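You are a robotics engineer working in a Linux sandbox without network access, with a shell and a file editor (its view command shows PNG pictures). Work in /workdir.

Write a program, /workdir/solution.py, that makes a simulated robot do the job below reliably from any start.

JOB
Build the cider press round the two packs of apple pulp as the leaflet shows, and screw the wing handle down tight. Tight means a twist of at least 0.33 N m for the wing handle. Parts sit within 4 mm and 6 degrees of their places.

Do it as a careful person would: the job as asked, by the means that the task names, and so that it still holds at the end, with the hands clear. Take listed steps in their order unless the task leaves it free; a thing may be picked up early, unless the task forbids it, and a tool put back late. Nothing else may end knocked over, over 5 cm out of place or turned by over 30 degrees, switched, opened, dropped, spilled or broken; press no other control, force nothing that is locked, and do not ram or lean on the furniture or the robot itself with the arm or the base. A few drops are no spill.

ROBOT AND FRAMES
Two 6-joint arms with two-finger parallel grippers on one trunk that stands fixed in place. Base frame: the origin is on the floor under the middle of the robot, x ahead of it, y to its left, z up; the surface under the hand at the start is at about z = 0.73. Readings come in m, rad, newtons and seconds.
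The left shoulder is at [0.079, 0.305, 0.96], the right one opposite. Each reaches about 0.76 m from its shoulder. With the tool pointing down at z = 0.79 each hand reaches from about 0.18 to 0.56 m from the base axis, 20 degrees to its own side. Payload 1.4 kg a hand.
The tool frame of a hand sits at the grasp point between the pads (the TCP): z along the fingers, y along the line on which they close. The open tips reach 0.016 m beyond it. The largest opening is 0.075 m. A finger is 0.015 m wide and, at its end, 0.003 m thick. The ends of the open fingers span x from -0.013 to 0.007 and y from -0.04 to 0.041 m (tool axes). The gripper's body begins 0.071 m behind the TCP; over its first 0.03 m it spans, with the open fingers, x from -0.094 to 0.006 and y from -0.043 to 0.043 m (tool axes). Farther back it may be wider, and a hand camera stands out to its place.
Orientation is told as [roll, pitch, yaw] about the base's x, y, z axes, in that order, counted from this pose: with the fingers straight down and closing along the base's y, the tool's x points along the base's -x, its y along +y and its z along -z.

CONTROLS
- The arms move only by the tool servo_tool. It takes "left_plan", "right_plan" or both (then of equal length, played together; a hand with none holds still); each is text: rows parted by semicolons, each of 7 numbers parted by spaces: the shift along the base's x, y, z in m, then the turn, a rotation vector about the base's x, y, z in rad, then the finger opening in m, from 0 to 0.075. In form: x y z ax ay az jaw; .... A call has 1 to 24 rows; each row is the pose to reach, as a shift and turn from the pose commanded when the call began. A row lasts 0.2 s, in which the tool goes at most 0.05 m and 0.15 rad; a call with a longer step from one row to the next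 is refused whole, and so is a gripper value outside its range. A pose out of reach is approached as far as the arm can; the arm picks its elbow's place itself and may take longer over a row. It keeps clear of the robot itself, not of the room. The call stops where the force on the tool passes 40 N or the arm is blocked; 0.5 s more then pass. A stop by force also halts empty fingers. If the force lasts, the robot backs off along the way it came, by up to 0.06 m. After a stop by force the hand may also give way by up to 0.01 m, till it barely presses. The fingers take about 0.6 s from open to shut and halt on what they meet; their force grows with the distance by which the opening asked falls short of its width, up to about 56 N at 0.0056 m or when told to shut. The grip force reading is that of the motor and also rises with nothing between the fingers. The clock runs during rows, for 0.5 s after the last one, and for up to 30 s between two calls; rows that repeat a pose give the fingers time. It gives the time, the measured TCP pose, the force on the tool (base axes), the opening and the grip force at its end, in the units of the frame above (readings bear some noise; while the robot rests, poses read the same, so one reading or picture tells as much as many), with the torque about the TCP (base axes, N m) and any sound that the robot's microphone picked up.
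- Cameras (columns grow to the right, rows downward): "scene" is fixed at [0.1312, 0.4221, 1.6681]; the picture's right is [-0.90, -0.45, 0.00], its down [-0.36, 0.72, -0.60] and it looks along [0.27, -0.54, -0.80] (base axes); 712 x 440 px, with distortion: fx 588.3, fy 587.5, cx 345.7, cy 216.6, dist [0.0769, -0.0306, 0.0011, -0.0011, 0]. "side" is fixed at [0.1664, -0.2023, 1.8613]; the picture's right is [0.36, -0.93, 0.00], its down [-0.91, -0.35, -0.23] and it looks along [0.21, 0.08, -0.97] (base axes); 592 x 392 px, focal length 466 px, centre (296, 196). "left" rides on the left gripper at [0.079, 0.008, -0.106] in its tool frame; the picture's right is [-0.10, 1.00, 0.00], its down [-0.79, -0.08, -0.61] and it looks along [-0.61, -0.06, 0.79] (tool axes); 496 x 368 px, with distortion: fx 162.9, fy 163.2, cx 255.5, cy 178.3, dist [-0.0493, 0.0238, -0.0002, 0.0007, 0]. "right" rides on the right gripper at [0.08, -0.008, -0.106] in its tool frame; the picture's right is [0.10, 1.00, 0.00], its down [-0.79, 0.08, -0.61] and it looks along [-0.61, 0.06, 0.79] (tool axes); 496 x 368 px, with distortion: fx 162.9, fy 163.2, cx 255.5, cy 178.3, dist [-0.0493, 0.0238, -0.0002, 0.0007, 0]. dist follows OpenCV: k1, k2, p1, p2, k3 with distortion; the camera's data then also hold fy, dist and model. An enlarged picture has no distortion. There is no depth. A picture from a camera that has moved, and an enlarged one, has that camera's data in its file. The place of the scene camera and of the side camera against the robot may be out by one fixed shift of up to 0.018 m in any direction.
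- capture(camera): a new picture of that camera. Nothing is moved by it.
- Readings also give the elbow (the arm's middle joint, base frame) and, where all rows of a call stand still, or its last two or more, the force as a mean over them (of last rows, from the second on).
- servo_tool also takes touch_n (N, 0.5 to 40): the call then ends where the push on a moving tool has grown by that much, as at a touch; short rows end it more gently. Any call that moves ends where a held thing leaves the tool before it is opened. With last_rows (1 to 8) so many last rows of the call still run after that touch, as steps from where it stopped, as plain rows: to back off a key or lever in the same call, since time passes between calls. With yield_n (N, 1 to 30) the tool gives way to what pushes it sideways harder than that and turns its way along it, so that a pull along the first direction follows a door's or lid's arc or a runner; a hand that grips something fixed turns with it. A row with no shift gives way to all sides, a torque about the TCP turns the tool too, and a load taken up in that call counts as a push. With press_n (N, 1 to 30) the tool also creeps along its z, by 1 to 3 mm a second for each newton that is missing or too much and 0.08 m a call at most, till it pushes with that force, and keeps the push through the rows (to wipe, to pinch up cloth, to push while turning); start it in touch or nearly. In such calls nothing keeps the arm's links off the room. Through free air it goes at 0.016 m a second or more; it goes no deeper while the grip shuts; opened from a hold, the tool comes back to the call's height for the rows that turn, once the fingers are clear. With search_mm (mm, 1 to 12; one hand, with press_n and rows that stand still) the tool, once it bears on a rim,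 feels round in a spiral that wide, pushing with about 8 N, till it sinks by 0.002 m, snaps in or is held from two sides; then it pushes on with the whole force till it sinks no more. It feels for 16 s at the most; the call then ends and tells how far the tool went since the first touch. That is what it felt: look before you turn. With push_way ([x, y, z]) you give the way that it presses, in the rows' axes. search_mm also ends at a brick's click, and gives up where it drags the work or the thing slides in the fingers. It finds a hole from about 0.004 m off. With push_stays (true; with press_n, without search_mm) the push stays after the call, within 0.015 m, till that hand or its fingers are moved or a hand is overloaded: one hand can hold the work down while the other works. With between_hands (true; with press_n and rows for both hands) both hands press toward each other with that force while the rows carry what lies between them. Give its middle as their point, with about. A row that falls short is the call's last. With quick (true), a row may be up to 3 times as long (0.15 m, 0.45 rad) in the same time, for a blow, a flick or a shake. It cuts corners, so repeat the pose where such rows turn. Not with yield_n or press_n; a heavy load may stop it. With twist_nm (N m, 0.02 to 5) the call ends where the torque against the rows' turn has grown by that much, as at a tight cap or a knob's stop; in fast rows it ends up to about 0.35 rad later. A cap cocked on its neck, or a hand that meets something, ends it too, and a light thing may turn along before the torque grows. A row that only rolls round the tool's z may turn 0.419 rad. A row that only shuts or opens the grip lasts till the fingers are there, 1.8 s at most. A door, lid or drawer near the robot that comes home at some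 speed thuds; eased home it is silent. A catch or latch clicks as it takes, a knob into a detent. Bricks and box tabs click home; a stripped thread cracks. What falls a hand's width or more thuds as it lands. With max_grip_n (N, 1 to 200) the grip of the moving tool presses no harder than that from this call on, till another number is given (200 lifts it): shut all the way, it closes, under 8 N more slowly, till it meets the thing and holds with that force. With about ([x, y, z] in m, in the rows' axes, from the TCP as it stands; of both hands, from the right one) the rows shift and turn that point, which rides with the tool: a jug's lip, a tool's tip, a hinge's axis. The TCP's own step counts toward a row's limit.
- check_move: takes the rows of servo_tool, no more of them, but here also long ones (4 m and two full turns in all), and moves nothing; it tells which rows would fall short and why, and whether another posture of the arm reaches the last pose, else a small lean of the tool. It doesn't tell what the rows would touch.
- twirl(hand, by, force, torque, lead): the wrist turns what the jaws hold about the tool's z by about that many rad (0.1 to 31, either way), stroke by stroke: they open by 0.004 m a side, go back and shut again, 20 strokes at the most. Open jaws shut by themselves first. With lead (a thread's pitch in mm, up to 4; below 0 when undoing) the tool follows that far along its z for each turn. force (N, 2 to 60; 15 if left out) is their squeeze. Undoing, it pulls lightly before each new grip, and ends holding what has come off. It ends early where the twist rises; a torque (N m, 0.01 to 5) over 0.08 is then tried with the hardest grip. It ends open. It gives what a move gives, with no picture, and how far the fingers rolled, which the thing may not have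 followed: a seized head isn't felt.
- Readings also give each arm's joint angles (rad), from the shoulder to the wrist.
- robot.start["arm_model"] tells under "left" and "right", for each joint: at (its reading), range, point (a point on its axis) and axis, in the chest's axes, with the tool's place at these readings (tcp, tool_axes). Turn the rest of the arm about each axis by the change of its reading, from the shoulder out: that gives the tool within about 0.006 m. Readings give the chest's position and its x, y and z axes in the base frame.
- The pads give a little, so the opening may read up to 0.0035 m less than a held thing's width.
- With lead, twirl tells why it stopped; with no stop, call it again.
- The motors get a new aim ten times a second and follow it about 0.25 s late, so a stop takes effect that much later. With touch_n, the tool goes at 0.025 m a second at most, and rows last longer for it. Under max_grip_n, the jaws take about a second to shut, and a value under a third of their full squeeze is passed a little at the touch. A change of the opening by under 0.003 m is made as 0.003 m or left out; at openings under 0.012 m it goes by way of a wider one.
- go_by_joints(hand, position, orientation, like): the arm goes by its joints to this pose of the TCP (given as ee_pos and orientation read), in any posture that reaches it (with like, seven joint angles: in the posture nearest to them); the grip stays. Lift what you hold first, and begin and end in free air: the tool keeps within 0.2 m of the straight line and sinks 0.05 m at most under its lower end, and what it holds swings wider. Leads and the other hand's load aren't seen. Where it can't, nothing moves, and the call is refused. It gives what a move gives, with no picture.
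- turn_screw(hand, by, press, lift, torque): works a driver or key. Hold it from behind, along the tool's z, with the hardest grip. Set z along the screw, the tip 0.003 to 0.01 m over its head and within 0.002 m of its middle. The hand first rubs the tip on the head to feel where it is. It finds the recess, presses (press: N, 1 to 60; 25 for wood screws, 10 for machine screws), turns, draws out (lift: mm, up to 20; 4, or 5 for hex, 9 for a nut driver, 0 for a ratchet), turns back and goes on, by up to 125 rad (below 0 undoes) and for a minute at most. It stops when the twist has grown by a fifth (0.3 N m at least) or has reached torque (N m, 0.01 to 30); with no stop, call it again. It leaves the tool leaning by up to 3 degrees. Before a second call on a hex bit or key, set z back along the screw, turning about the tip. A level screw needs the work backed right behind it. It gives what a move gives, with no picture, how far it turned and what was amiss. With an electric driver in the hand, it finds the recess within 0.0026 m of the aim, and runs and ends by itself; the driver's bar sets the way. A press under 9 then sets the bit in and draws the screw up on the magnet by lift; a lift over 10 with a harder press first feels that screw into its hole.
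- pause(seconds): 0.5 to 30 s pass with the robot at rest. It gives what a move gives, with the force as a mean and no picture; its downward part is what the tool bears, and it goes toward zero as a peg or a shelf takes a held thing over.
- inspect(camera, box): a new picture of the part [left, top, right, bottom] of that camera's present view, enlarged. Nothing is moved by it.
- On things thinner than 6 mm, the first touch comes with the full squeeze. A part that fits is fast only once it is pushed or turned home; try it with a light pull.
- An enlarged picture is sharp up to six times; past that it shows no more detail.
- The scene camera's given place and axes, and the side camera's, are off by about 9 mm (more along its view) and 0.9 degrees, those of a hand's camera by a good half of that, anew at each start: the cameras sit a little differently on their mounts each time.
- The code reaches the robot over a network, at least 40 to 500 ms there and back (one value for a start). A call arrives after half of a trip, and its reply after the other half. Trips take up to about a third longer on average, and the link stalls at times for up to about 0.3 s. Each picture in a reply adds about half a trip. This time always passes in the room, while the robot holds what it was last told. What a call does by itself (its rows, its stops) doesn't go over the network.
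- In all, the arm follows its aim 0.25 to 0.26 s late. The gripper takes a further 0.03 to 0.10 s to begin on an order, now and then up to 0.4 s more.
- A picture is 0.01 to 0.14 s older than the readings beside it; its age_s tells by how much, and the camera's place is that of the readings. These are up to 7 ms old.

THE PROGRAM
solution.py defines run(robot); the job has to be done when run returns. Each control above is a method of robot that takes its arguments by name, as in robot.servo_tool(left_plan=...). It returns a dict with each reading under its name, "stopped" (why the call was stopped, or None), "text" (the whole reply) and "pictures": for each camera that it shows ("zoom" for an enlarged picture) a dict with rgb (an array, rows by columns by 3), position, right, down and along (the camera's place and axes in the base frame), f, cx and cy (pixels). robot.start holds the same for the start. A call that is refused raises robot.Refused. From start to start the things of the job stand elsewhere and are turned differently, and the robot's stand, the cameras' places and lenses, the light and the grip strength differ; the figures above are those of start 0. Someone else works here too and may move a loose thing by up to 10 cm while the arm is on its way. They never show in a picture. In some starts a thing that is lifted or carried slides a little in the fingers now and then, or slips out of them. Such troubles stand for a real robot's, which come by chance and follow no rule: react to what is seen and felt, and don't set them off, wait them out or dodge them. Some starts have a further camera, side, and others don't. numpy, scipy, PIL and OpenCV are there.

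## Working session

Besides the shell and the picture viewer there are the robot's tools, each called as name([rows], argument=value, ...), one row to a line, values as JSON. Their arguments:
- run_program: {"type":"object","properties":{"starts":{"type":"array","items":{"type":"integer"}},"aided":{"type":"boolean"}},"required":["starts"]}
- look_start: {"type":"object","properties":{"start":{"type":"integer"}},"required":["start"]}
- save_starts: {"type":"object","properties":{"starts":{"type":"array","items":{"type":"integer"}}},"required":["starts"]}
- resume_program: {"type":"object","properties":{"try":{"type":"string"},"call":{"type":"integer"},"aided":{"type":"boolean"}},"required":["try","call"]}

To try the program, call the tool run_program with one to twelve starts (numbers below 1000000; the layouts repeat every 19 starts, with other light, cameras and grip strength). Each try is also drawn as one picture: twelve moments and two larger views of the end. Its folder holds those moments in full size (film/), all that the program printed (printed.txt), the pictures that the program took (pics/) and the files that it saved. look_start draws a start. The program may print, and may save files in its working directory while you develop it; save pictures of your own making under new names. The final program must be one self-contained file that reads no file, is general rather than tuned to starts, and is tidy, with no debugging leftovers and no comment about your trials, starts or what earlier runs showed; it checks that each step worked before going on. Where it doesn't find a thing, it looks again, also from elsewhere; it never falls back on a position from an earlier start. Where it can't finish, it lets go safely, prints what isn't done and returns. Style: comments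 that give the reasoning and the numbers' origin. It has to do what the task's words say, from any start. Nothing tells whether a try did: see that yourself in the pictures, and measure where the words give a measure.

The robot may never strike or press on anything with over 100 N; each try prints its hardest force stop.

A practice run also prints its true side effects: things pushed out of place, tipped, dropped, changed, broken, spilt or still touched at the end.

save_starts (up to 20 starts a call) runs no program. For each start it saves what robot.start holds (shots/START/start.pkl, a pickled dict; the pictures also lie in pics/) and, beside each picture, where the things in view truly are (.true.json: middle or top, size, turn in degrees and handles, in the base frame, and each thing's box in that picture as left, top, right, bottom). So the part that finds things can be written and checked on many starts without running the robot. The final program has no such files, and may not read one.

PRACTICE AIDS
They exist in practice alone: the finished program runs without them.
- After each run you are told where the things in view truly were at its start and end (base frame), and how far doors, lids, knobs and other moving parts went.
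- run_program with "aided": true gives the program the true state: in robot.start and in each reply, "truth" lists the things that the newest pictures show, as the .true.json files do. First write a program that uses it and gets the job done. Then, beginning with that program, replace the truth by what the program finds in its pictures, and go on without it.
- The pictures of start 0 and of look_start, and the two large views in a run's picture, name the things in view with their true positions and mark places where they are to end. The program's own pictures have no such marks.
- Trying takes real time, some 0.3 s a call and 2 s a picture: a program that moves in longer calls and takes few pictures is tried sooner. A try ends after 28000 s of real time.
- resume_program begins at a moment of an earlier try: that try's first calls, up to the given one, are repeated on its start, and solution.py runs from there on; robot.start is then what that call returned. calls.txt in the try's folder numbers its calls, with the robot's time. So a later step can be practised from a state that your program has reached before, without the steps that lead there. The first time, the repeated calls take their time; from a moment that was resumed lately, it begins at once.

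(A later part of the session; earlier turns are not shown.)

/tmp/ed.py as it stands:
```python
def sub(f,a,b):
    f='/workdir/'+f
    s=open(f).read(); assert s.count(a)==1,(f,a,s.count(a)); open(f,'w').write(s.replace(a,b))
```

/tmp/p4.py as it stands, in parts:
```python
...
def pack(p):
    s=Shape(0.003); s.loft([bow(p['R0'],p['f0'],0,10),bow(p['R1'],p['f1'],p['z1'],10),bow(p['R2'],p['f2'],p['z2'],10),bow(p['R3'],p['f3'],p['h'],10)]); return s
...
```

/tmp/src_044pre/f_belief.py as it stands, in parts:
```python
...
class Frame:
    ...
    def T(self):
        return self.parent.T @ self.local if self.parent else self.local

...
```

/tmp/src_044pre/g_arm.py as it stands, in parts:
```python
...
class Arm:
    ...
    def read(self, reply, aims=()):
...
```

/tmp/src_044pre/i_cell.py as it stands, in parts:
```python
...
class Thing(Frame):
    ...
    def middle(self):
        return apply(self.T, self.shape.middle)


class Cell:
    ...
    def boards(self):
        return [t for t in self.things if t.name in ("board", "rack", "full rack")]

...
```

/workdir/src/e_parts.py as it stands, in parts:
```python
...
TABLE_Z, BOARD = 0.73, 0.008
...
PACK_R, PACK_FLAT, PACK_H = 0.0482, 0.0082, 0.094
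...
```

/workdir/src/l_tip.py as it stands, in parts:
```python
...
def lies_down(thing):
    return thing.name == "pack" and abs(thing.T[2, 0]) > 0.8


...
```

```bash
cd /workdir && cat src/l_tip.py src/l_unstick.py
```

```text
# ------------------------------------------------------- a pack that lies down
def lies_down(thing):
    return thing.name == "pack" and abs(thing.T[2, 0]) > 0.8


def on_flat_side(thing):
    return lies_down(thing) and thing.T[2, 0] > 0


class Righting:
    """A way to stand up a pack that lies down: it is too wide to grip from above, and may leave no room for a finger under it.

    The shut fingers bear on one end. A first push takes the pack up to a board's edge and swings it round
    the corner that touches, till it is square to the edge. A second one tips it over the edge onto the board.
    `edge` is a frame on the board's upper edge with x pointing inward; `end` is the pack's z at the end that leads.
    """

    HEIGHT = 0.028    # of the fingertip over the table; the higher, the less it relies on friction
    # N toward the pivot, which gives the friction (a board slides at about 4), and along the way (half the weight).
    PRESS, DRAG = 3.5, 1.5
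    DOUBT = spread6(3, 3)

    def __init__(self, pack, edge, end):
        self.edge, self.arm, self.tools, self.tip = edge, None, None, None
        # In the pack's frame: what is up, the middle of its underside, and half its width at the board's height.
        up = unit(pack.T[2, :3] * [1, 1, 0])
        under, half = ([PACK_FLAT, 0, 0], 0.045) if on_flat_side(pack) else (-PACK_R * up, 0.022)
        self.spot = under + self.HEIGHT * up + (PACK_H - end) * UP
        self.heading = pack.T[:3, 2] * (1 if end else -1)
        ahead, aside, _ = self.heading @ edge[:3, :3]
        self.skew = math.atan2(aside, ahead)
        nose = under + BOARD * up + end * UP
        corners = apply(pack.T, nose + np.outer([half, -half], np.cross(UP, up)))
        depths = apply(inv(edge), corners)[:, 0]
        self.run = -depths.max() / max(ahead, 0.1)
        corner = corners[depths.argmax()] + self.run * self.heading
        up_to = shifted(pack.T, np.outer(np.linspace(0, 1, 4), self.run * self.heading))
        round_to = [turned(up_to[-1], -a * UP, corner) for a in np.linspace(0, self.skew, 7)]
        over = [turned(round_to[-1], a * DEG * edge[:3, 1], edge[:3, 3]) for a in range(0, 91, 6)]
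        self.course = np.array([*up_to, *round_to, *over])
        self.square = abs(self.skew) < 4 * DEG and self.run < 0.005
        # The pack's poses in the push that is due, and the point about which it turns.
        self.poses = self.course[11:] if self.square else self.course[:11]
        self.pivot, self.end = apply(over[0], nose) if self.square else corner, self.poses[-1]

    def by(self, arm, R):
        """This push as given by an arm with its tool turned as R; `tools` are its poses before, all through and after it."""
        way = copy.copy(self)
        way.arm, way.tip = arm, np.r_[np.clip(4 * self.heading @ R, -1, 1)[:2] * [0.005, 0.003], 0.016]
        tools = shifted(pose(R, -R @ way.tip), apply(self.poses, self.spot[None])[:, 0])
        outward = (self.poses[[0, -1], :3, 2]) * (1 if self.spot[2] else -1)
        way.tools = np.array([shifted(tools[0], 0.012 * outward[0]), *tools, shifted(tools[-1], 0.02 * outward[1])])
        return way

    def give(self):
        """Push step by step, so that the force has time to build up."""
        arm, tip, tools = self.arm, self.tip, self.tools[1:-1]
        spots, extra, sink = apply(tools, tip[None])[:, 0], 0.0, 0.0
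        # Once the pack is over its pivot, its weight no longer holds it back.
        drags = self.DRAG * np.cos(np.linspace(0, math.pi / 2, len(spots)) * self.square)
        for tool, spot, along, drag in zip(tools, spots, map(unit, np.gradient(spots, axis=0)), drags):
            inward = unit(self.pivot - spot)
            # Bearing down more steeply it may press harder, but from about 8 N on the soft wrist would buckle.
            press = self.PRESS / max(norm(inward[:2]), 0.65) * inward
            for _ in range(3):
                arm.move([arm.aim_for(shifted(tool, sink * inward), press + (drag + extra) * along, tip)], 0.006)
                # The tip follows a pack that sinks, and pushes harder on one that lags: about 25 mm take a newton.
                miss = (apply(arm.T, tip) - spot) * self.square
                sink, extra = np.clip(miss @ inward, -0.006, 0.008), np.clip(extra - 40 * miss @ along, -1, 1.5)
                if miss @ along > -0.005:
                    break
        arm.line(self.tools[-1], 0.008)


def best_righting(cell, pack):
    """The cost of the best way to stand a pack up at any edge of a board, and that way; None if there is none."""
    obstacles, choices = cell.obstacles(skip=[pack]), []
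    level = lies_down(pack) and abs(pack.T[2, 2]) < 0.07 and pack.middle[2] < TABLE_Z + 0.025
    for board, side, end in itertools.product(cell.boards() * level, range(4), (0, PACK_H)):
        facing = rz(side * math.pi / 2)
        half_depth, half_length, _ = np.abs(board.shape.high @ facing)
        edge = board.T @ pose(facing, facing @ [-half_depth, 0, BOARD])
        if not -0.16 < apply(inv(edge), pack.middle)[0] < 0 or pack.T[:3, 2] @ edge[:3, 0] * (1 if end else -1) < 0.5:
            continue
        way = Righting(pack, edge, end)
        along = apply(inv(edge) @ way.course[-1], pack.shape.middle)[1]
        if (not -0.015 < way.run < 0.1 or abs(along) > half_length - 0.015
                or room([(pack.shape, shifted(way.course, 0.01 * UP))], obstacles, 0.002).min() < -0.003):
            continue
        for arm, lean, aside, roll in itertools.product(cell.arms.values(), (0, 12, 25, 40), (0, -15, 15, -30, 30), range(0, 360, 15)):
            R = rz(yaw_of(edge) + way.skew / 2) @ ry(-lean * DEG) @ rx(aside * DEG) @ rz(roll * DEG) @ TOOL_DOWN
            tools = (push := way.by(arm, R)).tools
            q, reserve = arm.solve(np.vstack([tools, shifted(tools[:1], 0.03 * UP)]))
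            if reserve.min() > 0.1 and room(hand_bodies(tools[1:2], np.zeros(1)), [(pack.shape, pack.T)], 0.002)[0] > -0.002:
                cost = tightness(arm.room(q[::2], 0, obstacles, 0.008).min()) + 2 * max(0, 1 - reserve.min() / 0.5) ** 2
                choices.append((cost + abs(way.skew) + 20 * way.run + (abs(aside) + abs(lean - 25)) / 150, push))
    return min([(np.inf, None)] + choices, key=lambda choice: choice[0])


# ------------------------------------------------ a part that no grip reaches
SHOVE_STEP, SHOVE_STEPS = 0.015, 8
SHOVE_TURNS = np.array([pose(rz(way * DEG) @ ry(-lean * DEG) @ rz(roll * DEG) @ TOOL_DOWN) for lean in (0, 18, 32, 45)
                        for way in range(0, 360, 30 if lean else 360) for roll in range(0, 360, 30)])
FINGERTIP = np.array([[x, y, 0.016] for x in (-0.006, 0.005) for y in (-0.003, 0.003)])    # corners of the shut fingers' end


class Shove:
    """A level push with the shut fingertips, or a drag with them pressing on top, from the first of the tool's poses to the other.

    `end` is the part's likely pose after it.
    """

    DOUBT = spread6(8, 12)

    def __init__(self, arm, tools, end, weight, press):
        self.arm, self.tools, self.end, self.weight, self.press = arm, tools, end, weight, press

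    def give(self):
        """Go in short steps, but not on if the part jams: 15 mm of lag make 3 N, and a board would slide at about 4."""
        arm, tip, (start, goal) = self.arm, FINGERTIP.mean(0), self.tools
        start = shifted(start, -0.004 * UP * (self.press > 0))
        way = (goal - start)[:3, 3]
        for share in np.linspace(0, 1, 2 + int(norm(way) / 0.022)):
            # The ground's friction is about half of what it bears.
            force = 0.5 * (self.weight + self.press) * unit(way) * (share > 0) - self.press * UP
            arm.move([arm.aim_for(T := shifted(start, share * way), force, tip)], 0.008)
            if (T - arm.T)[:3, 3] @ unit(way) > 0.015:
                break
        for shift in (0.005 * (UP if self.press else -unit(way)), 0.03 * UP):
            arm.line(shifted(arm.T, shift), 0.008)


def ground_under(cell, pts):
    """The height of the table or board under each of the points."""
    heights = np.full(len(pts), TABLE_Z)
    for board in cell.boards():
        heights[(np.abs(apply(inv(board.T), pts)) < board.shape.high)[:, :2].all(1)] = board.T[2, 3] + BOARD
    return heights


def outlets(cell, thing):
    """For each arm and grip, the least cost of setting a part down upright with it, anywhere."""
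    stations, costs = rests(cell, thing, cell.obstacles(skip=[thing]), toll=0), {}
    for arm in cell.arms.values():
        for station in stations:
            station.examine(arm)
        costs[arm] = np.min([station.costs(arm) for station in stations] or [np.inf], 0)
    return costs


def prospect(cell, thing, T, onward):
    """What it would cost to stand a part upright that lay at the pose T; infinite if no hand could."""
    with cell.belief.trial():
        thing.parent, thing.local = None, T
        cost = best_righting(cell, thing)[0]
        if on_flat_side(thing) or cost < 1:
            return cost
        station = source(cell, thing)
        for arm in cell.arms.values():
            station.table(arm)[:] += onward[arm]
            station.examine(arm)
        return min(cost, *(station.costs(arm).min() / 2 for arm in cell.arms.values()))


def apart(kind, poses, T):
    """How far a part's corners are, at each of the poses, from where they are at the pose T."""
    corners = apply(poses, kind.shape.corners)
    return np.min([np.sqrt(((corners - other) ** 2).sum(2).mean(1)) for other in apply(T @ kind.alike, kind.shape.corners)], 0)


def havens(cell, thing, up, obstacles, onward):
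    """A few of the nearest poses on level ground, no higher than the part is now, from which it could be stood upright."""
    poses = np.vstack([poses for _, poses in level_places(cell, thing.kind, up, 360)])
    poses = poses[apply(poses, thing.shape.corners)[..., 2].min(1) < apply(thing.T, thing.shape.points)[:, 2].min() + 0.004]
    poses = poses[np.argsort(apart(thing.kind, poses, thing.T))][:9000]
    poses, found = poses[room([(thing.shape, shifted(poses, 0.012 * UP))], obstacles, 0.005) >= 0.005], []
    for _ in range(1500 if on_flat_side(thing) else 300):
        if len(found) == 6 or not len(poses):
            break
        if prospect(cell, thing, poses[0], onward) < 2.5:
            found.append(poses[0])
        poses = poses[apart(thing.kind, poses, poses[0]) > 0.022]
    return found


def shoves(thing, rng, count=500):
    """Shoves drawn at random: where the fingertip bears, whether on top, its way, and the part's turn after each step."""
    shape, T = thing.shape, thing.T
    pts = rng.uniform(shape.low - 0.004, shape.high + 0.004, (20000, 3))
    normals = np.stack([shape.distance(pts + e) - shape.distance(pts - e) for e in 1e-5 * np.eye(3)], 1) / 2e-5
    spots, inward = pts - shape.distance(pts)[:, None] * normals, -normals @ T[:3, :3].T
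    # Near an edge or on a slope the tip would slide off. Only a stave that lies flat can't be tipped over by a drag.
    rim, on_top = min(0.008, 0.35 * (shape.high - shape.low).min()), (inward[:, 2] < -0.98) & (thing.name == "stave") & (abs(T[2, 0]) > 0.98)
    firm = (shape.distance(spots - rim * normals) < 0.0005 - rim) & ((np.abs(inward[:, 2]) < 0.6) | on_top)
    firm &= ~on_top | (np.abs(spots - shape.middle) < shape.high - shape.middle - 0.01)[:, 1:].all(1)
    spots, on_top, facing = (values[firm][:count] for values in (apply(T, spots), on_top, np.angle(inward @ [1, 1j, 0])))
    ways = np.exp(1j * (facing + rng.uniform(-1, 1, len(spots)) * np.where(on_top, 180, 30) * DEG))
    # With the ground's friction spread evenly under it, a part swings round the tip as a free body would.
    levers, turns = (spots - thing.middle) @ [1, 1j, 0], np.zeros((len(spots), SHOVE_STEPS + 1))
    inertia = 0.5 * (np.abs((apply(T, shape.points) - thing.middle) @ [1, 1j, 0]) ** 2).mean() + np.abs(levers) ** 2
    # A tip that presses on top holds it back by its own friction.
    inertia *= np.where(on_top, 2, 1)
    for k in range(SHOVE_STEPS):
        turns[:, k + 1] = turns[:, k] + SHOVE_STEP * (ways / (levers * np.exp(1j * turns[:, k])) * np.abs(levers) ** 2).imag / inertia
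    # Beyond 45 degrees from a side's normal the tip slips, and the rest is unknown.
    turns[(np.abs(np.angle(np.exp(1j * (facing[:, None] + turns)) / ways[:, None])) > 45 * DEG) & ~on_top[:, None]] = np.nan
    return spots, on_top, np.c_[ways.real, ways.imag, np.zeros(len(ways))], turns


def shove_tools(cell, thing, spot, on_top, way, length, obstacles):
    """The best arm for a shove, and its tool's poses at the start and at the end; None if none can give it."""
    tips = FINGERTIP @ SHOVE_TURNS[:, :3, :3].transpose(0, 2, 1)
    # The fingertips' lowest corner keeps level with the spot; at a side, their foremost one goes through it.
    touch = shifted(SHOVE_TURNS, spot - tips.mean(1) - way * np.ptp(tips @ way, axis=1)[:, None] / 2 * (not on_top))
    touch[:, 2, 3] = spot[2] - tips[..., 2].min(1)
    before = 0.004 * UP if on_top else -0.014 * way
    tools = shifted(touch[:, None], [before + 0.03 * UP, before, length / 2 * way, length * way])
    choices = []
    for arm in cell.arms.values():
        q, reserve = arm.solve(tools)
        costs = 2 * np.maximum(1 - reserve.min(1) / 0.4, 0) ** 2 + 1 + touch[:, 2, 2]
        rows = np.nonzero((reserve.min(1) > 0.1) & (np.ptp(q, axis=1).max(1) < 1))[0]
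        if len(rows):
            rows = rows[room(hand_bodies(tools[rows, 1], np.zeros(len(rows))), [(thing.shape, thing.T)], 0.004) > 0.003]
            rows = rows[np.argsort(costs[rows])[:60]]
        if len(rows):
            gaps = arm.room(q[rows].reshape(-1, 6), 0, obstacles, 0.008).reshape(len(rows), -1).min(1)
            choices += [(cost, arm, tools[k][[1, 3]]) for k, cost in zip(rows, costs[rows] + tightness(gaps))]
    cost, *best = min(choices, key=lambda choice: choice[0], default=[np.inf])
    return best if cost < np.inf else None


def best_shove(cell, thing, onward, rng):
    """The shove that brings a part nearest to where it could be taken; None if no hand can give it any."""
    shape, obstacles, up = thing.shape, cell.obstacles(skip=[thing]), thing.T[2, :3]
    up = np.sign(up) * (np.abs(up) == np.abs(up).max())
    spots, on_top, ways, turns = shoves(thing, rng)
    push, step = np.nonzero(np.cumprod(np.isfinite(turns), 1)[:, 1:])
    lengths = (step + 1) * SHOVE_STEP
    poses = np.array([turned(thing.T, a * UP, spot) for a, spot in zip(turns[push, step + 1], spots[push])]).reshape(-1, 4, 4)
    poses = shifted(poses, lengths[:, None] * ways[push])
    # The part must run into nothing, and keep off the table's edge.
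    gaps = room([(shape, shifted(np.vstack([poses, thing.T[None]]), 0.003 * UP))], obstacles, 0.002)
    middles, free = apply(poses, shape.middle[None])[:, 0], np.zeros((len(spots), SHOVE_STEPS), bool)
    free[push, step] = (gaps[:-1] > min(gaps[-1], 0) - 0.002) & (middles[:, 0] > min(cell.front() + 0.06, thing.middle[0]))
    # One that leans on something is likely to end up level.
    ends = np.array([pose(rz(yaw_of(T @ inv(resting(shape, up))))) for T in poses]).reshape(-1, 4, 4) @ resting(shape, up)
    ends = shifted(ends, np.c_[middles[:, :2], ground_under(cell, middles)])
    costs = np.min([apart(thing.kind, ends, T) for T in havens(cell, thing, up, obstacles, onward)] or [middles[:, 0]], 0)
    costs = np.where(np.cumprod(free, 1)[push, step], costs + 0.1 * lengths + 0.01 * on_top[push], np.inf)
    choices = []
    while len(choices) < 12 and costs.min(initial=np.inf) < np.inf:
        k = costs.argmin()
        spot, drag, way = spots[push[k]], on_top[push[k]], ways[push[k]]
        if hand := shove_tools(cell, thing, spot, drag, way, lengths[k], obstacles):
            cost = costs[k] + 0.01 * min(prospect(cell, thing, ends[k], onward), 4)
            choices.append((cost, Shove(*hand, ends[k], WEIGHTS[thing.name], 2.5 * drag)))
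        # Much the same shoves needn't be tried.
        alike = (np.linalg.norm(spots - spot, axis=1) < 0.01) & (ways @ way > math.cos(15 * DEG)) & (on_top == drag)
        costs[alike[push] & (step >= step[k] - bool(hand))] = np.inf
    return min(choices, key=lambda choice: choice[0], default=[None])[-1]


def best_push(cell, things, rng):
    """One of the things that lie where no grip reaches, and a push that helps it; None if there is none."""
    for thing in things:
        if push := best_righting(cell, thing)[1]:
            return thing, push
    for thing in things:
        onward = outlets(cell, thing)
        if (fallen(thing) or prospect(cell, thing, thing.T, onward) == np.inf) and (push := best_shove(cell, thing, onward, rng)):
            return thing, push
    return None
```

```bash
cd /workdir && cat > /tmp/e1.py <<'EOF'
exec(open('/tmp/ed.py').read())
sub('src/l_tip.py','''    obstacles, choices = cell.obstacles(skip=[pack]), []
    level = lies_down(pack) and abs(pack.T[2, 2]) < 0.07 and pack.middle[2] < TABLE_Z + 0.025
    for board, side, end in itertools.product(cell.boards() * level, range(4), (0, PACK_H)):
''','''    if not lies_down(pack) or abs(pack.T[2, 2]) > 0.07 or pack.middle[2] > TABLE_Z + 0.025:
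        return np.inf, None
    obstacles, choices = cell.obstacles(skip=[pack]), []
    for board, side, end in itertools.product(cell.boards(), range(4), (0, PACK_H)):
''')
EOF
python3 /tmp/e1.py; cat dm/s5.py; cat dm/sh2.txt | head; grep -h FAIL dm/sh_0.txt dm/sh_1.txt | awk '{print $1}' | tr '\n' ' '; cat exp/t11.py exp/t12.py; cat exp/w3.py
```

```text
# shove until solvable, in my own model.  s5.py tag ids...
import sys; sys.path.insert(0,'/workdir/dm')
from model import *
import model, s4
def solvable(c,th,seat):
    if best_righting(c,th)[0]<np.inf: return 'right'
    if on_flat_side(th) or prospect(c,th,th.T,{a:0 for a in c.arms.values()})==np.inf: return None
    cost,legs=best_way(c,[th],seat)
    return '%d legs %.1f'%(len(legs),cost) if legs else None
s4.solvable=solvable
def simulate(c,th,tools,rng):
    g='';A=''
    for side in (1,-1):
        for j,(s,_) in enumerate(FINGERS[side].solids):
            A+='<mesh name="f%d_%d" vertex="%s"/>'%(side+1,j,f(verts(s))); g+='<geom type="mesh" mesh="f%d_%d" friction="0.9 .005 .0001" contype="2" conaffinity="2" density="20000"/>'%(side+1,j)
    T0=shifted(tools[0],rng.normal(size=3)*[.0015,.0015,.001]); R=T0[:3,:3]
    J=''.join('<joint type="slide" axis="%s" stiffness="500" damping="60"/>'%f(e) for e in R)
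    m=build(c,[th],rng.uniform(.4,.6),A,'<body name="hand" gravcomp="1" pos="%s" quat="%s">%s%s</body>'%(f(T0[:3,3]),quat(T0),J,g))
    d=mujoco.MjData(m); out=tools[2]+(tools[0]-tools[1])
    def go(a,b,n,guard=False):
        for s in np.linspace(0,1,n):
            m.qpos_spring[7:]=(a+(b-a)*s)[:3,3]-tools[0][:3,3]; mujoco.mj_step(m,d,10)
            if guard and norm(d.qpos[7:]-m.qpos_spring[7:])>0.016: break
        return a+(b-a)*s
    go(tools[0],tools[1],40); e=go(tools[1],tools[2],150,True); b=e.copy(); b[:3,3]-=0.012*unit(tools[2][:3,3]-tools[1][:3,3]); go(e,b,20); go(b,shifted(b,0.08*UP),60); mujoco.mj_step(m,d,500)
    q=d.qpos[3:7]; return pose(Rotation.from_quat(np.r_[q[1:],q[0]]).as_matrix(),d.qpos[:3].copy())
def tell(th,T): return '%s %d %s'%(np.round(apply(T,th.shape.middle),3),wrap(math.atan2(T[1,2],T[0,2]),math.pi)/DEG,np.round(T[2,:3],1))
if __name__=='__main__':
    D,_=s4.sample(sys.argv[1]); V=os.environ.get('V')
    for i in map(int,sys.argv[2:]):
        t0=time.time(); c,th,seat=s4.scene(D[i],True) or s4.scene(D[i]); rng=np.random.default_rng(i); r=None; trace=[th.T]; pushes=[]
        onward=outlets(c,th)
        for k in range(9):
            if th.middle[2]<0.6: r='FLOOR'; break
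            if (r:=solvable(c,th,seat)) or k==8: break
            if not (p:=best_shove(c,th,onward,rng)): r='FAIL stuck'; break
            arm,tools,end=p.arm,np.array([shifted(p.tools[0],0.03*UP),*p.tools]),p.end
            if p.press: tools[1,2,3]-=0.009; tools[2,2,3]-=0.005
            th.local=simulate(c,th,tools,rng); trace.append(th.T); pushes.append(tools)
            if V: print('   ',arm.hand,p.press,'len',mm(norm((tools[2]-tools[1])[:3,3])),'want',tell(th,end),'got',tell(th,th.T),'%.0fs'%(time.time()-t0),flush=True)
        pickle.dump((trace,pushes),open('dm/trace_%d.pkl'%i,'wb'))
        print(i,s4.where(D[i]),'|',r or 'FAIL','after',k,'%.0fs'%(time.time()-t0),flush=True)
55 76_345_stave [ 0.653 -0.203  0.736] up [1. 0. 0.] table | 2 legs 5.7 after 5 120s
62 76_379_stave [0.7   0.037 0.74 ] up [-1.   -0.02 -0.07] table | FAIL after 8 38s
Traceback (most recent call last):
  File "/workdir/dm/s5.py", line 35, in <module>
    if (r:=solvable(c,th,seat)) or k==8: break
           ~~~~~~~~^^^^^^^^^^^
  File "/workdir/dm/s5.py", line 6, in solvable
    if best_righting(c,th)[0]<np.inf: return 'right'
       ~~~~~~~~~~~~~^^^^^^
  File "/workdir/src/l_tip.py", line 81, in best_righting
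55 62 88 238 262 585 587 618 748 894 931 933 958 1216 1219 1562 1566 239 297 448 613 651 666 674 677 969 1046 1107 1135 class Tip2:
    DOUBT=spread6(6,4)
    def __init__(s,pack,end,slide=0.02):
        flat_down=pack.T[2,0]>0
        s.spot=np.array([PACK_FLAT+(0.030 if flat_down else 0.008),0,PACK_H-end])
        h=pack.T[:3,2]*(1 if end else -1); s.heading=unit(h*[1,1,0]); axis=np.cross(UP,s.heading)
        s.pivot=apply(pack.T,[PACK_FLAT if flat_down else PACK_R,0,abs(end-0.003)])
        A=np.r_[0,0,np.arange(3,31,3),np.arange(36,91,6)]; F=np.r_[0,0.004+slide*np.minimum(A[1:]/30,1)]
        s.poses=np.array([shifted(turned(pack.T,a*DEG*axis,s.pivot),f*s.heading) for a,f in zip(A,F)]); s.end=s.poses[-1]; s.A=A; s.F=F
    by=Righting.by
    def give(s):
        arm,tip,tools=s.arm,s.tip,s.tools[1:-1]; E=pose(np.c_[s.heading,np.cross(UP,s.heading),UP],s.pivot)
        for k,(tool,a,f) in enumerate(zip(tools,s.A,s.F)):
            spot=apply(tool,tip); inward=unit(s.pivot+f*s.heading-spot); along=np.cross(inward,E[:3,1])
            force=PRESS*inward+(a>0)*1.1*math.cos(a*DEG)**2*along*np.sign(along@(UP+s.heading))
            arm.move([arm.aim_for(tool,force,tip)],0.006)
            log('TIP',a,'want',mm(apply(inv(E),spot)),'miss',mm((apply(arm.T,tip)-spot)@E[:3,:3]))
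            if k in (1,4,8,12,16): CELL.belief.retire(CELL.shoot(CELL.cameras['scene'],patch(s.pivot-0.02*s.heading,0.09,0.09,0.1)))
        arm.line(s.tools[-1],0.008)
PRESS=1.3
def best_tip(cell,pack):
    obstacles,choices=cell.obstacles(skip=[pack]),[]
    for end in (0,PACK_H):
        way=Tip2(pack,end); g=room([(pack.shape,shifted(way.poses,0.004*UP))],obstacles,0.002).min(); log('TIP end',end,'room',mm(g),np.round(way.heading,2))
        if g<-0.003: continue
        for arm,lean,aside,roll in itertools.product(cell.arms.values(),(0,12,25,40),(0,-15,15,-30,30),range(0,360,15)):
            R=rz(math.atan2(way.heading[1],way.heading[0]))@ry(-lean*DEG)@rx(aside*DEG)@rz(roll*DEG)@TOOL_DOWN
            tools=(push:=way.by(arm,R)).tools
            q,reserve=arm.solve(np.vstack([tools,shifted(tools[:1],0.03*UP)]))
            if reserve.min()>0.1 and room(hand_bodies(tools[1:2],np.zeros(1)),[(pack.shape,pack.T)],0.002)[0]>-0.002:
                cost=tightness(arm.room(q[::2],0,obstacles,0.008).min())+2*max(0,1-reserve.min()/0.5)**2
                choices.append((cost+(abs(aside)+abs(lean-25))/150,push))
    return min(choices,key=lambda c:c[0],default=(np.inf,None))
def main(robot,s):
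    global CELL
    w,steps=begin(robot); c=CELL=w.cell; checkpoint(w,steps)
    pack=[t for t in c.things if t.name=='pack' and abs(t.T[2,0])>0.8][0]
    cost,push=best_tip(c,pack); print(cost)
    pack=w.push(pack,push); print('up',np.round(pack.T[2,:3],2))
def main(robot,s):
    w,steps=begin(robot); c=w.cell
    th=[t for t in c.things if t.name=='stave' and fallen(t)][0]; onward=outlets(c,th); rng=np.random.default_rng(0)
    global shoves
    _s=shoves
    def shoves(thing,rng):
        r=_s(thing,rng); return [v[r[1]] for v in r]
    for _ in range(2):
        th=w.push(th,best_shove(c,th,onward,rng))
# drop test: the fingers are opened on the way, to practise the recovery
_DROP={}
_run=Arm.run
def run_(arm,aims):
    if not (arm.held and _DROP): return _run(arm,aims)
    if _DROP['skip']>0: _DROP['skip']-=1; return _run(arm,aims)
    r=min(_DROP['row'],len(aims)-2); _DROP.clear()
    rows=[np.r_[np.concatenate(gap(arm.aim,T)),arm.jaw if k<r else min(0.075,arm.opening+0.008)] for k,T in enumerate(aims[:r+2])]
    reply=arm.robot.servo_tool(**{arm.hand+'_plan':'; '.join(' '.join('%.5f'%v for v in row) for row in rows)})
    arm.read(reply); arm.aim=aims[r+1]
    if reply['stopped']: arm.anchor()
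    arm.jaw=0.0; _run(arm,[arm.aim]*2)
    log('TROUBLE DROPPED',arm.held.name,'row',r,'from',np.round(arm.held.middle,3),'up',np.round(arm.held.T[2,:3],2),'gap',mm(arm.opening))
    save('ck%d.pkl'%REC.n,(WW,STEPS,arm,arm.held),WW.cell)
    return 'dropped'
Arm.run=run_
def snap(w):
    c=w.cell
    for n in ('scene','side'):
        if n in c.cameras: c.belief.retire(c.shoot(c.cameras[n]))
def main(robot,s):
    global WW,STEPS
    rng=np.random.default_rng(s)
    w,steps,*held=begin(robot); WW,STEPS=w,steps; out=[]
    if held:
        arm,thing=held; w.doubtful=[]; w.cell.kinds[thing.name]
        w.recover(arm,thing); find_again(w.scout,thing)
    while steps:
        if steps[0][0].name=='stave' and len(steps[0])==8 and not held: steps[0]=stave_order(w.cell,steps[0])
        seat=steps[0][0]; checkpoint(w,steps)
        test=rng.random()<CHANCE.get(seat.name,0.7) and not held
        if test:
            lift=rng.random()<0.4
            _DROP.update(skip=0 if lift else 1,row=int(rng.integers(5,9) if lift else rng.integers(3,12)))
        try:
            w.fill(seat); out+=[seat.name+' ok']*test
        except Trouble as e:
            log('TROUBLE UNRECOVERED',seat.name,e); out+=[seat.name+' LOST']; checkpoint(w,steps); break
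        steps[0].pop(0)
        if not steps[0]: steps.pop(0)
    print(out,w.doubtful,REC.n)
CHANCE={'stave':0.35,'pack':0.0}
```

```bash
cd /workdir && cat src/m_work.py src/z_job.py
```

```text
# ------------------------------------------------------------------ handling
def support(fits):
    """The share of good ones among the fits; one that saw little of the thing counts less."""
    return np.average([0] + [fit.good for fit in fits], weights=[0.1] + [min(fit.stretches, 20) for fit in fits])


class Worker:
    """Takes, carries and seats parts."""

    def __init__(self, cell, scout):
        self.cell, self.scout, self.width, self.doubtful = cell, scout, 0.0, []

    def shows(self, thing, base, point, enough, wider=False):
        """Measure a thing against `base`; returns whether it shows where it should, or with `wider` near there."""
        if (there := support(self.cell.measure(thing, base, point, enough)) > 0.45) or not wider:
            return there
        thing.loosen(spread6(6, 8), pose(None, thing.middle))
        pts = thing.middle + 1.4 * (apply(thing.T, thing.shape.points) - thing.middle)
        with self.cell.all_views(pts, [base] * isinstance(base, Thing)) as shots:
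            return support(self.cell.reconcile(thing, shots)) > 0.55

    def make_room(self, arm, postures, pts):
        """Have the other arm out of the way of an arm's postures, with its camera on the points."""
        cell, other = self.cell, self.cell.other(arm)
        shun = [(shape, T) for shape, poses in arm.bodies(postures, np.full(len(postures), 0.075)) for T in poses]
        frames = other.stand @ links(other.hand, other.q[None])
        if (other.room(other.q[None], 0.075, shun, 0.03)[0] < 0.03 or shadow(cell, frames, pts)[0] > 0.2
                or sight(cell.cameras[other.hand], frames, pts)[0].min() == 0):
            park(cell, other, pts, shun)

    def set_fingers(self, arm, opening):
        """Change the opening, first drawing the hand away if the fingers would sweep over something."""
        if abs(arm.opening - opening) < 0.002:
            return
        sweep = np.linspace(arm.opening, opening, 4)
        for back, up in ((0, 0), (0, 0.03), (0.03, 0.03), (0, 0.06), (0.05, 0.06), (0.08, 0.1)):
            T = shifted(arm.T, [-back, 0, up])
            q, reserve = arm.solve(T)
            if reserve > 0.02 and arm.room(np.tile(q, (4, 1)), sweep, self.cell.obstacles(arm), 0.006).min() >= 0.006:
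                if up:
                    travel(self.cell, arm, T)
                break
        arm.fingers(opening)

    def holds(self, arm):
        # The pads give by up to 3.5 mm, and packs are lumpy.
        return max(self.width - 0.008, 0.3 * self.width) < arm.opening < self.width + 0.005

    def grasp(self, call):
        """Close the fingers on a part."""
        arm, thing, grip = call.arm, call.station.thing, call.grip
        thing.relabel(call.turn)
        self.set_fingers(arm, call.opening)
        travel(self.cell, arm, shifted(thing.T @ grip, call.off))
        for share, within in ((0.45, 0.002), (0, 0.0012)):
            thing.loosen(spread6([1.5, 1.5, 0.3], [0.3, 0.3, 1.5]), pose(None, thing.middle))
            if not self.shows(thing, arm, grip[:3, 3], within):
                raise Trouble(f"the {thing.name} is not where it was")
            arm.settle(shifted(thing.T @ grip, share * call.off), within)
        self.width = call.width
        arm.fingers(0)
        if not self.holds(arm):
            arm.fingers(call.opening)
            arm.line(shifted(arm.T, call.off))
            raise Trouble(f"the fingers have missed the {thing.name}")

    def take(self, call):
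        cell, arm, thing, grip = self.cell, call.arm, call.station.thing, call.grip
        self.grasp(call)
        # Closing, the pads have centred the part and turned it flat against them, unless they meet it aslant.
        thing.attach(arm)
        thing.loosen(spread6([1, 4, 1], [4, 2, 4]), arm.T)
        A, rough, aslant = adjoint(inv(grip)), 1 + 1000 * thing.kind.rough, np.abs(grip[:3, 1]).max() < 0.99
        firm = 1 / spread6([4, 0.4 * rough, 4], np.array([0.6 * rough, 6, 0.6 * rough]) + 4 * aslant) ** 2
        cell.belief.fuse(thing, arm, inv(grip), A.T @ np.diag(firm) @ A)
        arm.held, arm.load = thing, (WEIGHTS[thing.name], apply(thing.local, thing.shape.middle))
        arm.line(shifted(arm.T, call.station.lift), 0.008)

    def in_hand(self, call, base, enough):
        """Measure the held part against `base`; returns the call as it suits the way the part now sits."""
        arm, thing = call.arm, call.arm.held
        # It may have slid between the pads, or turned about the line on which they close.
        thing.loosen(spread6([1.5, 0.1, 1.5], [0.3, 2, 0.3]), arm.T)
        if not (self.holds(arm) and self.shows(thing, base, thing.shape.middle * [1, 1, 0], enough, wider=True)):
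            raise Trouble(f"the {thing.name} is not in the fingers as it was")
        shift, turn = gap(inv(thing.local), call.grip)
        if norm(shift) > 0.003 or norm(turn) > 3 * DEG:
            call = call.station.as_held(arm)
        if call is None:
            raise Trouble(f"the {thing.name} has shifted too far in the fingers")
        return call

    def carry(self, call):
        """Bring the held part over its place."""
        call = self.in_hand(call, call.arm, 0.002)
        travel(self.cell, call.arm, call.tool(call.station.lift))
        return self.in_hand(call, call.station.base, 0.001)

    def hover(self, call, height, within):
        """Hold the part just at `height` over its place."""
        arm, T = call.arm, call.tool(height * UP)
        if norm(gap(arm.T, T)[1]) > 0.25:
            # It has shifted in the fingers, and the hand must come from another side.
            travel(self.cell, arm, call.tool(call.station.lift))
            self.shows(arm.held, call.station.base, arm.held.shape.middle, 0.001)
        arm.settle(call.tool(height * UP), within, apply(arm.held.local, arm.held.shape.middle * [1, 1, 0]))

    def lower(self, call, height, steer):
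        """Lower the held part to `height` over its place; returns if it got there.

        If it catches, it is pushed and shaken a little, and `steer`, the aim's offset, is changed against its error.
        """
        arm, foot, push = call.arm, call.arm.held.shape.middle * [1, 1, 0], 0.0
        for k, radius in enumerate((0, 0, 0.0015, 0.003, 0)):
            if call.height() < height + 0.002:
                break
            # The joints' friction holds the hand back by some millimetres, so it is then asked to go deeper.
            depth = height - 0.003 * k
            if k > 1 or (k and call.height() > height + 0.005):
                # A lower aim alone would bend the wrist and cock the part, so the push is put in as a force.
                depth, push = call.height() - 0.002, 1.5 * k
                if 0 < call.station.entry < call.height() + 0.002:
                    # It stands on the rim, where it slides only under a light push.
                    push = 1.0
                    steer[:2] -= np.clip((apply(arm.held.T, foot) - apply(call.T, foot))[:2] / 2, -0.0015, 0.0015)
            aim = arm.aim_for(call.tool(steer + depth * UP), -push * UP, apply(arm.held.local, foot))
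            circle = [shifted(aim, radius * rz(a)[:, 0]) for a in np.arange(9) * math.pi / 4] if radius else []
            arm.move([*circle, aim], 0.004)
        there = call.height() < height + 0.002
        if push:
            arm.move([arm.aim_for(call.tool(steer + call.height() * UP))], 0.008)
        return there

    def put(self, call, careful=True):
        """Set the held part down in its place, and let go; with care, only as long as it shows in the fingers."""
        arm, thing, seat, base = call.arm, call.arm.held, call.station.seat, call.station.base
        entry, steer = max(call.station.entry, call.drop), np.zeros(3)
        for _ in range(4):
            self.hover(call, entry + 0.006, 0.0012)
            with contextlib.suppress(*[Trouble] * (not careful)):
                call = self.in_hand(call, base, 0.0005 if call.station.entry else 0.0015)
            self.hover(call, entry + 0.004, 0.0007)
            arm.trim -= arm.stale_trim()
            if all(self.lower(call, height - 0.001, steer) for height in (max(entry - 0.006, call.drop), call.drop)):
                if seat and seat.name == "wing":
                    self.start_thread(call)
                return self.let_go(call)
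            arm.line(call.tool((entry + 0.008) * UP), 0.008)
            # What it caught on stands loose, and may have been pushed.
            base.loosen(spread6([2, 2, 0], [0, 0, 0.5]))
            steer *= 0.5
        raise Trouble(f"the {thing.name} won't go home")

    def start_thread(self, call):
        """Press the held wing handle on the spindle, and turn it by up to a quarter so that the thread takes."""
        arm, hub = call.arm, apply(call.arm.held.local, [0, 0, 0])
        stroke = screwed(arm.T, self.cell.pan.T[:3, 3], np.arange(0, 91, 5) * DEG)
        q, reserve = arm.solve(stroke)
        free = (reserve > STRETCH) & (arm.room(q, call.opening, self.cell.obstacles(arm), 0.004) > 0.002)
        stroke = stroke[:1 + np.cumprod(free[1:]).sum()]
        for tools in (stroke[:1], stroke):
            arm.move([arm.aim_for(T, -5 * UP, hub) for T in tools], 0.012)
        arm.move([arm.aim_for(arm.T)], 0.004)
        call.off = stroke[-1, :3, :3] @ stroke[0, :3, :3].T @ call.off

    def let_go(self, call):
        arm, thing = call.arm, call.arm.held
        # Relieved of the weight, the arm would spring up.
        before = arm.aim_for(arm.T)
        arm.load = 0.0, np.zeros(3)
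        arm.move([arm.aim_for(arm.T) @ inv(before) @ arm.aim], 0.008)
        fall, base = call.height(), call.station.base
        arm.release()
        thing.local = shifted(thing.T, -fall * UP)
        thing.loosen(spread6(1.5, 1.5))
        # It now lies level on what is under it; a camera alone can't tell its height from its distance as well.
        A, level = adjoint(inv(pose(None, thing.middle)) @ thing.T), 1 / spread6([np.inf, np.inf, 0.6], [1, 1, np.inf]) ** 2
        self.cell.belief.fuse(thing, base, inv(base.T) @ call.T @ pose(rz(yaw_of(inv(call.T) @ thing.T))), A.T @ np.diag(level) @ A)
        arm.fingers(call.opening)
        arm.retrim()
        arm.line(shifted(arm.T, call.off), 0.01)

    def misfit(self, thing, seat):
        """How far a part is from a seat, as a share of the 4 mm and 6 degrees that the job allows."""
        place = self.cell.pan.T @ seat.local
        if seat.name in ("collar", "wing"):
            turn = tilt_of(thing.T)
        else:
            turn = min(norm(gap(place @ T, thing.T)[1]) for T in thing.kind.turns)
        return max(norm(thing.middle - apply(place, thing.shape.middle)) / 0.004, turn / (6 * DEG))

    def lift_clear(self, arm):
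        """Draw the held part straight up, if it is still between others, in a slot or on the spindle."""
        thing = arm.held
        if room([(thing.shape, thing.T[None])], self.cell.obstacles(arm), 0.004)[0] < 0.004:
            with contextlib.suppress(Trouble):
                arm.line(shifted(arm.T, lift_of(self.cell, thing, thing.T)), 0.008)

    def set_down(self, arm):
        """Get rid of the held part at a free place: upright if the grip allows, else just as it is held."""
        cell, thing = self.cell, arm.held
        for up, drops in ((None, (0.001, 0.005)), (thing.T[2, :3], (0.002, 0.01, 0.025))):
            calls = [station.as_held(arm) for station in rests(cell, thing, cell.obstacles(), up, drops)]
            for call in sorted(filter(None, calls), key=lambda call: call.cost)[:3]:
                with contextlib.suppress(Trouble):
                    if arm.held and self.holds(arm):
                        travel(cell, arm, call.tool(call.station.lift))
                        self.put(call, careful=False)
            if not (arm.held and self.holds(arm)):
                return
        # With no way to a free place, it is left on whatever is right below.
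        q, reserve = arm.solve(tools := shifted(arm.T, np.outer(np.arange(0, -0.3, -0.003), UP)))
        free = (reserve > 0.02) & (arm.room(q, arm.opening, cell.obstacles(arm), 0.002, (thing.shape, thing.local)) > 0.001)
        with contextlib.suppress(Trouble):
            arm.line(tools[np.cumprod(free[1:]).sum()], 0.008)
        arm.fingers(arm.opening + 0.012)

    def withdraw(self, arm):
        """Raise the hand over all that may stand on the table."""
        up = max(0.04, TABLE_Z + 0.16 - arm.T[2, 3])
        for back in (0, 0.04, 0.08, 0.12, -0.04):
            with contextlib.suppress(Trouble):
                return travel(self.cell, arm, shifted(arm.T, [-back, 0, up]))

    def whereabouts(self, thing):
        """Look at a part that has been let go, and search for it if it isn't there; returns the part."""
        cell = self.cell
        # The pan and the boards stand loose, and may have been nudged.
        for base in (cell.pan, *cell.boards()):
            base.loosen(spread6([0.3, 0.3, 0], [0, 0, 0.15]))
        return thing if self.shows(thing, cell.pan, thing.shape.middle, 0.0007, wider=True) else find_again(self.scout, thing)

    def recover(self, arm, thing):
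        """After a mishap, empty the hand and draw it away."""
        if arm.held and self.holds(arm):
            self.lift_clear(arm)
            self.set_down(arm)
        slipped = arm.held and arm.opening < self.width and not self.holds(arm)
        arm.release()
        if slipped:
            self.cell.forget(thing)
        self.withdraw(arm)

    def move_on(self, first, second):
        """Take a part from one call to the other; returns the part, wherever it has got to."""
        arm, thing, ends, places = first.arm, first.station.thing, [first.postures(), second.postures()], [first.T, second.T]
        try:
            self.make_room(arm, np.vstack([*ends, np.linspace(ends[0][1], ends[1][1], 6)]), apply(second.T, thing.shape.corners))
            self.take(first)
            self.put(self.carry(second))
        except Trouble:
            thing.kind.mistrust(first.grip)
            self.recover(arm, thing)
            return find_again(self.scout, thing, places)
        return self.whereabouts(thing)

    def push(self, thing, push):
        """Give a part a push with the shut fingers, if it does lie as was planned with; returns the part, wherever it has got to."""
        cell, arm, start, was = self.cell, push.arm, push.tools[0], thing.middle
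        try:
            self.make_room(arm, arm.solve(push.tools)[0], apply(thing.T, thing.shape.corners))
            self.set_fingers(arm, 0)
            travel(cell, arm, shifted(start, 0.03 * UP))
            if self.shows(thing, arm, apply(inv(thing.T), start[:3, 3]), 0.002) and norm(thing.middle - was) < 0.004:
                arm.settle(start, 0.002)
                thing.reset(None, push.end, push.DOUBT)
                push.give()
        except Trouble:
            thing.loosen(push.DOUBT)
        self.withdraw(arm)
        # The boards are loose, and may have slid a little with all that stands on them.
        for board in cell.boards():
            for other in cell.things:
                if other not in (thing, board) and (np.abs(apply(inv(board.T), other.middle)) < board.shape.high)[:2].all():
                    other.attach(board)
            if board.shape.distance(apply(inv(board.T) @ thing.T, thing.shape.points)).min() < 0.03:
                board.loosen(spread6([3, 3, 0], [0, 0, 1]))
                cell.measure(board, cell.pan, board.shape.middle, 0.002)
        return self.whereabouts(thing)

    def fill(self, seat):
        """Bring a part to a seat, by as many legs and tries as it takes; returns the part."""
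        cell, part, misfit, near_misses = self.cell, None, np.inf, 0
        for attempt in range(24):
            loose = sorted((t for t in cell.things if t.name == seat.name and not t.fitted), key=lambda t: t is not part)
            if leg := plan(cell, loose, seat, part):
                part = self.move_on(*leg)
            elif misfit > 2 and (push := best_push(cell, loose, np.random.default_rng(attempt))):
                part = self.push(*push)
            else:
                break
            misfit = self.misfit(part, seat)
            near_misses += misfit < 2
            # The cameras may be out by a fifth of what is allowed, but each new try is a risk, too.
            if misfit < 0.75 + 0.05 * near_misses or near_misses > 3:
                break
        if misfit > 2:
            raise Trouble(f"no {seat.name} could be brought to its place")
        if misfit > 1:
            self.doubtful.append(seat.name)
        part.fitted = True
        part.attach(cell.pan)
        return part


# ------------------------------------------------------------------- the job
def stand_clear(worker):
    """Set down whatever a hand still holds, and take both hands away from the press."""
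    cell = worker.cell
    for arm in cell.arms.values():
        with contextlib.suppress(Trouble, cell.robot.Refused):
            if arm.held and worker.holds(arm):
                worker.set_down(arm)
            arm.release()
            if cell.pan:
                park(cell, arm, patch(cell.pan.T[:3, 3], 0.1, 0.1, 0.2))


def run(robot):
    cell = Cell(robot)
    worker = Worker(cell, Scout(cell))
    steps = leaflet_steps()
    try:
        worker.scout.set_out()
        while steps:
            seats = stave_order(cell, steps[0]) if steps[0][0].name == "stave" else steps[0]
            for seat in seats:
                part = worker.fill(seat)
            if part.name == "wing":
                Handle(worker, part).screw_down()
            del steps[0]
        print("The press is built and the wing handle is tight.")
    except (Trouble, robot.Refused) as trouble:
        print(f"Stopped, as {trouble}. Not done: " + ", ".join(seats[0].name for seats in steps))
    if worker.doubtful:
        print("Not quite in place: " + ", ".join(worker.doubtful))
    stand_clear(worker)
```

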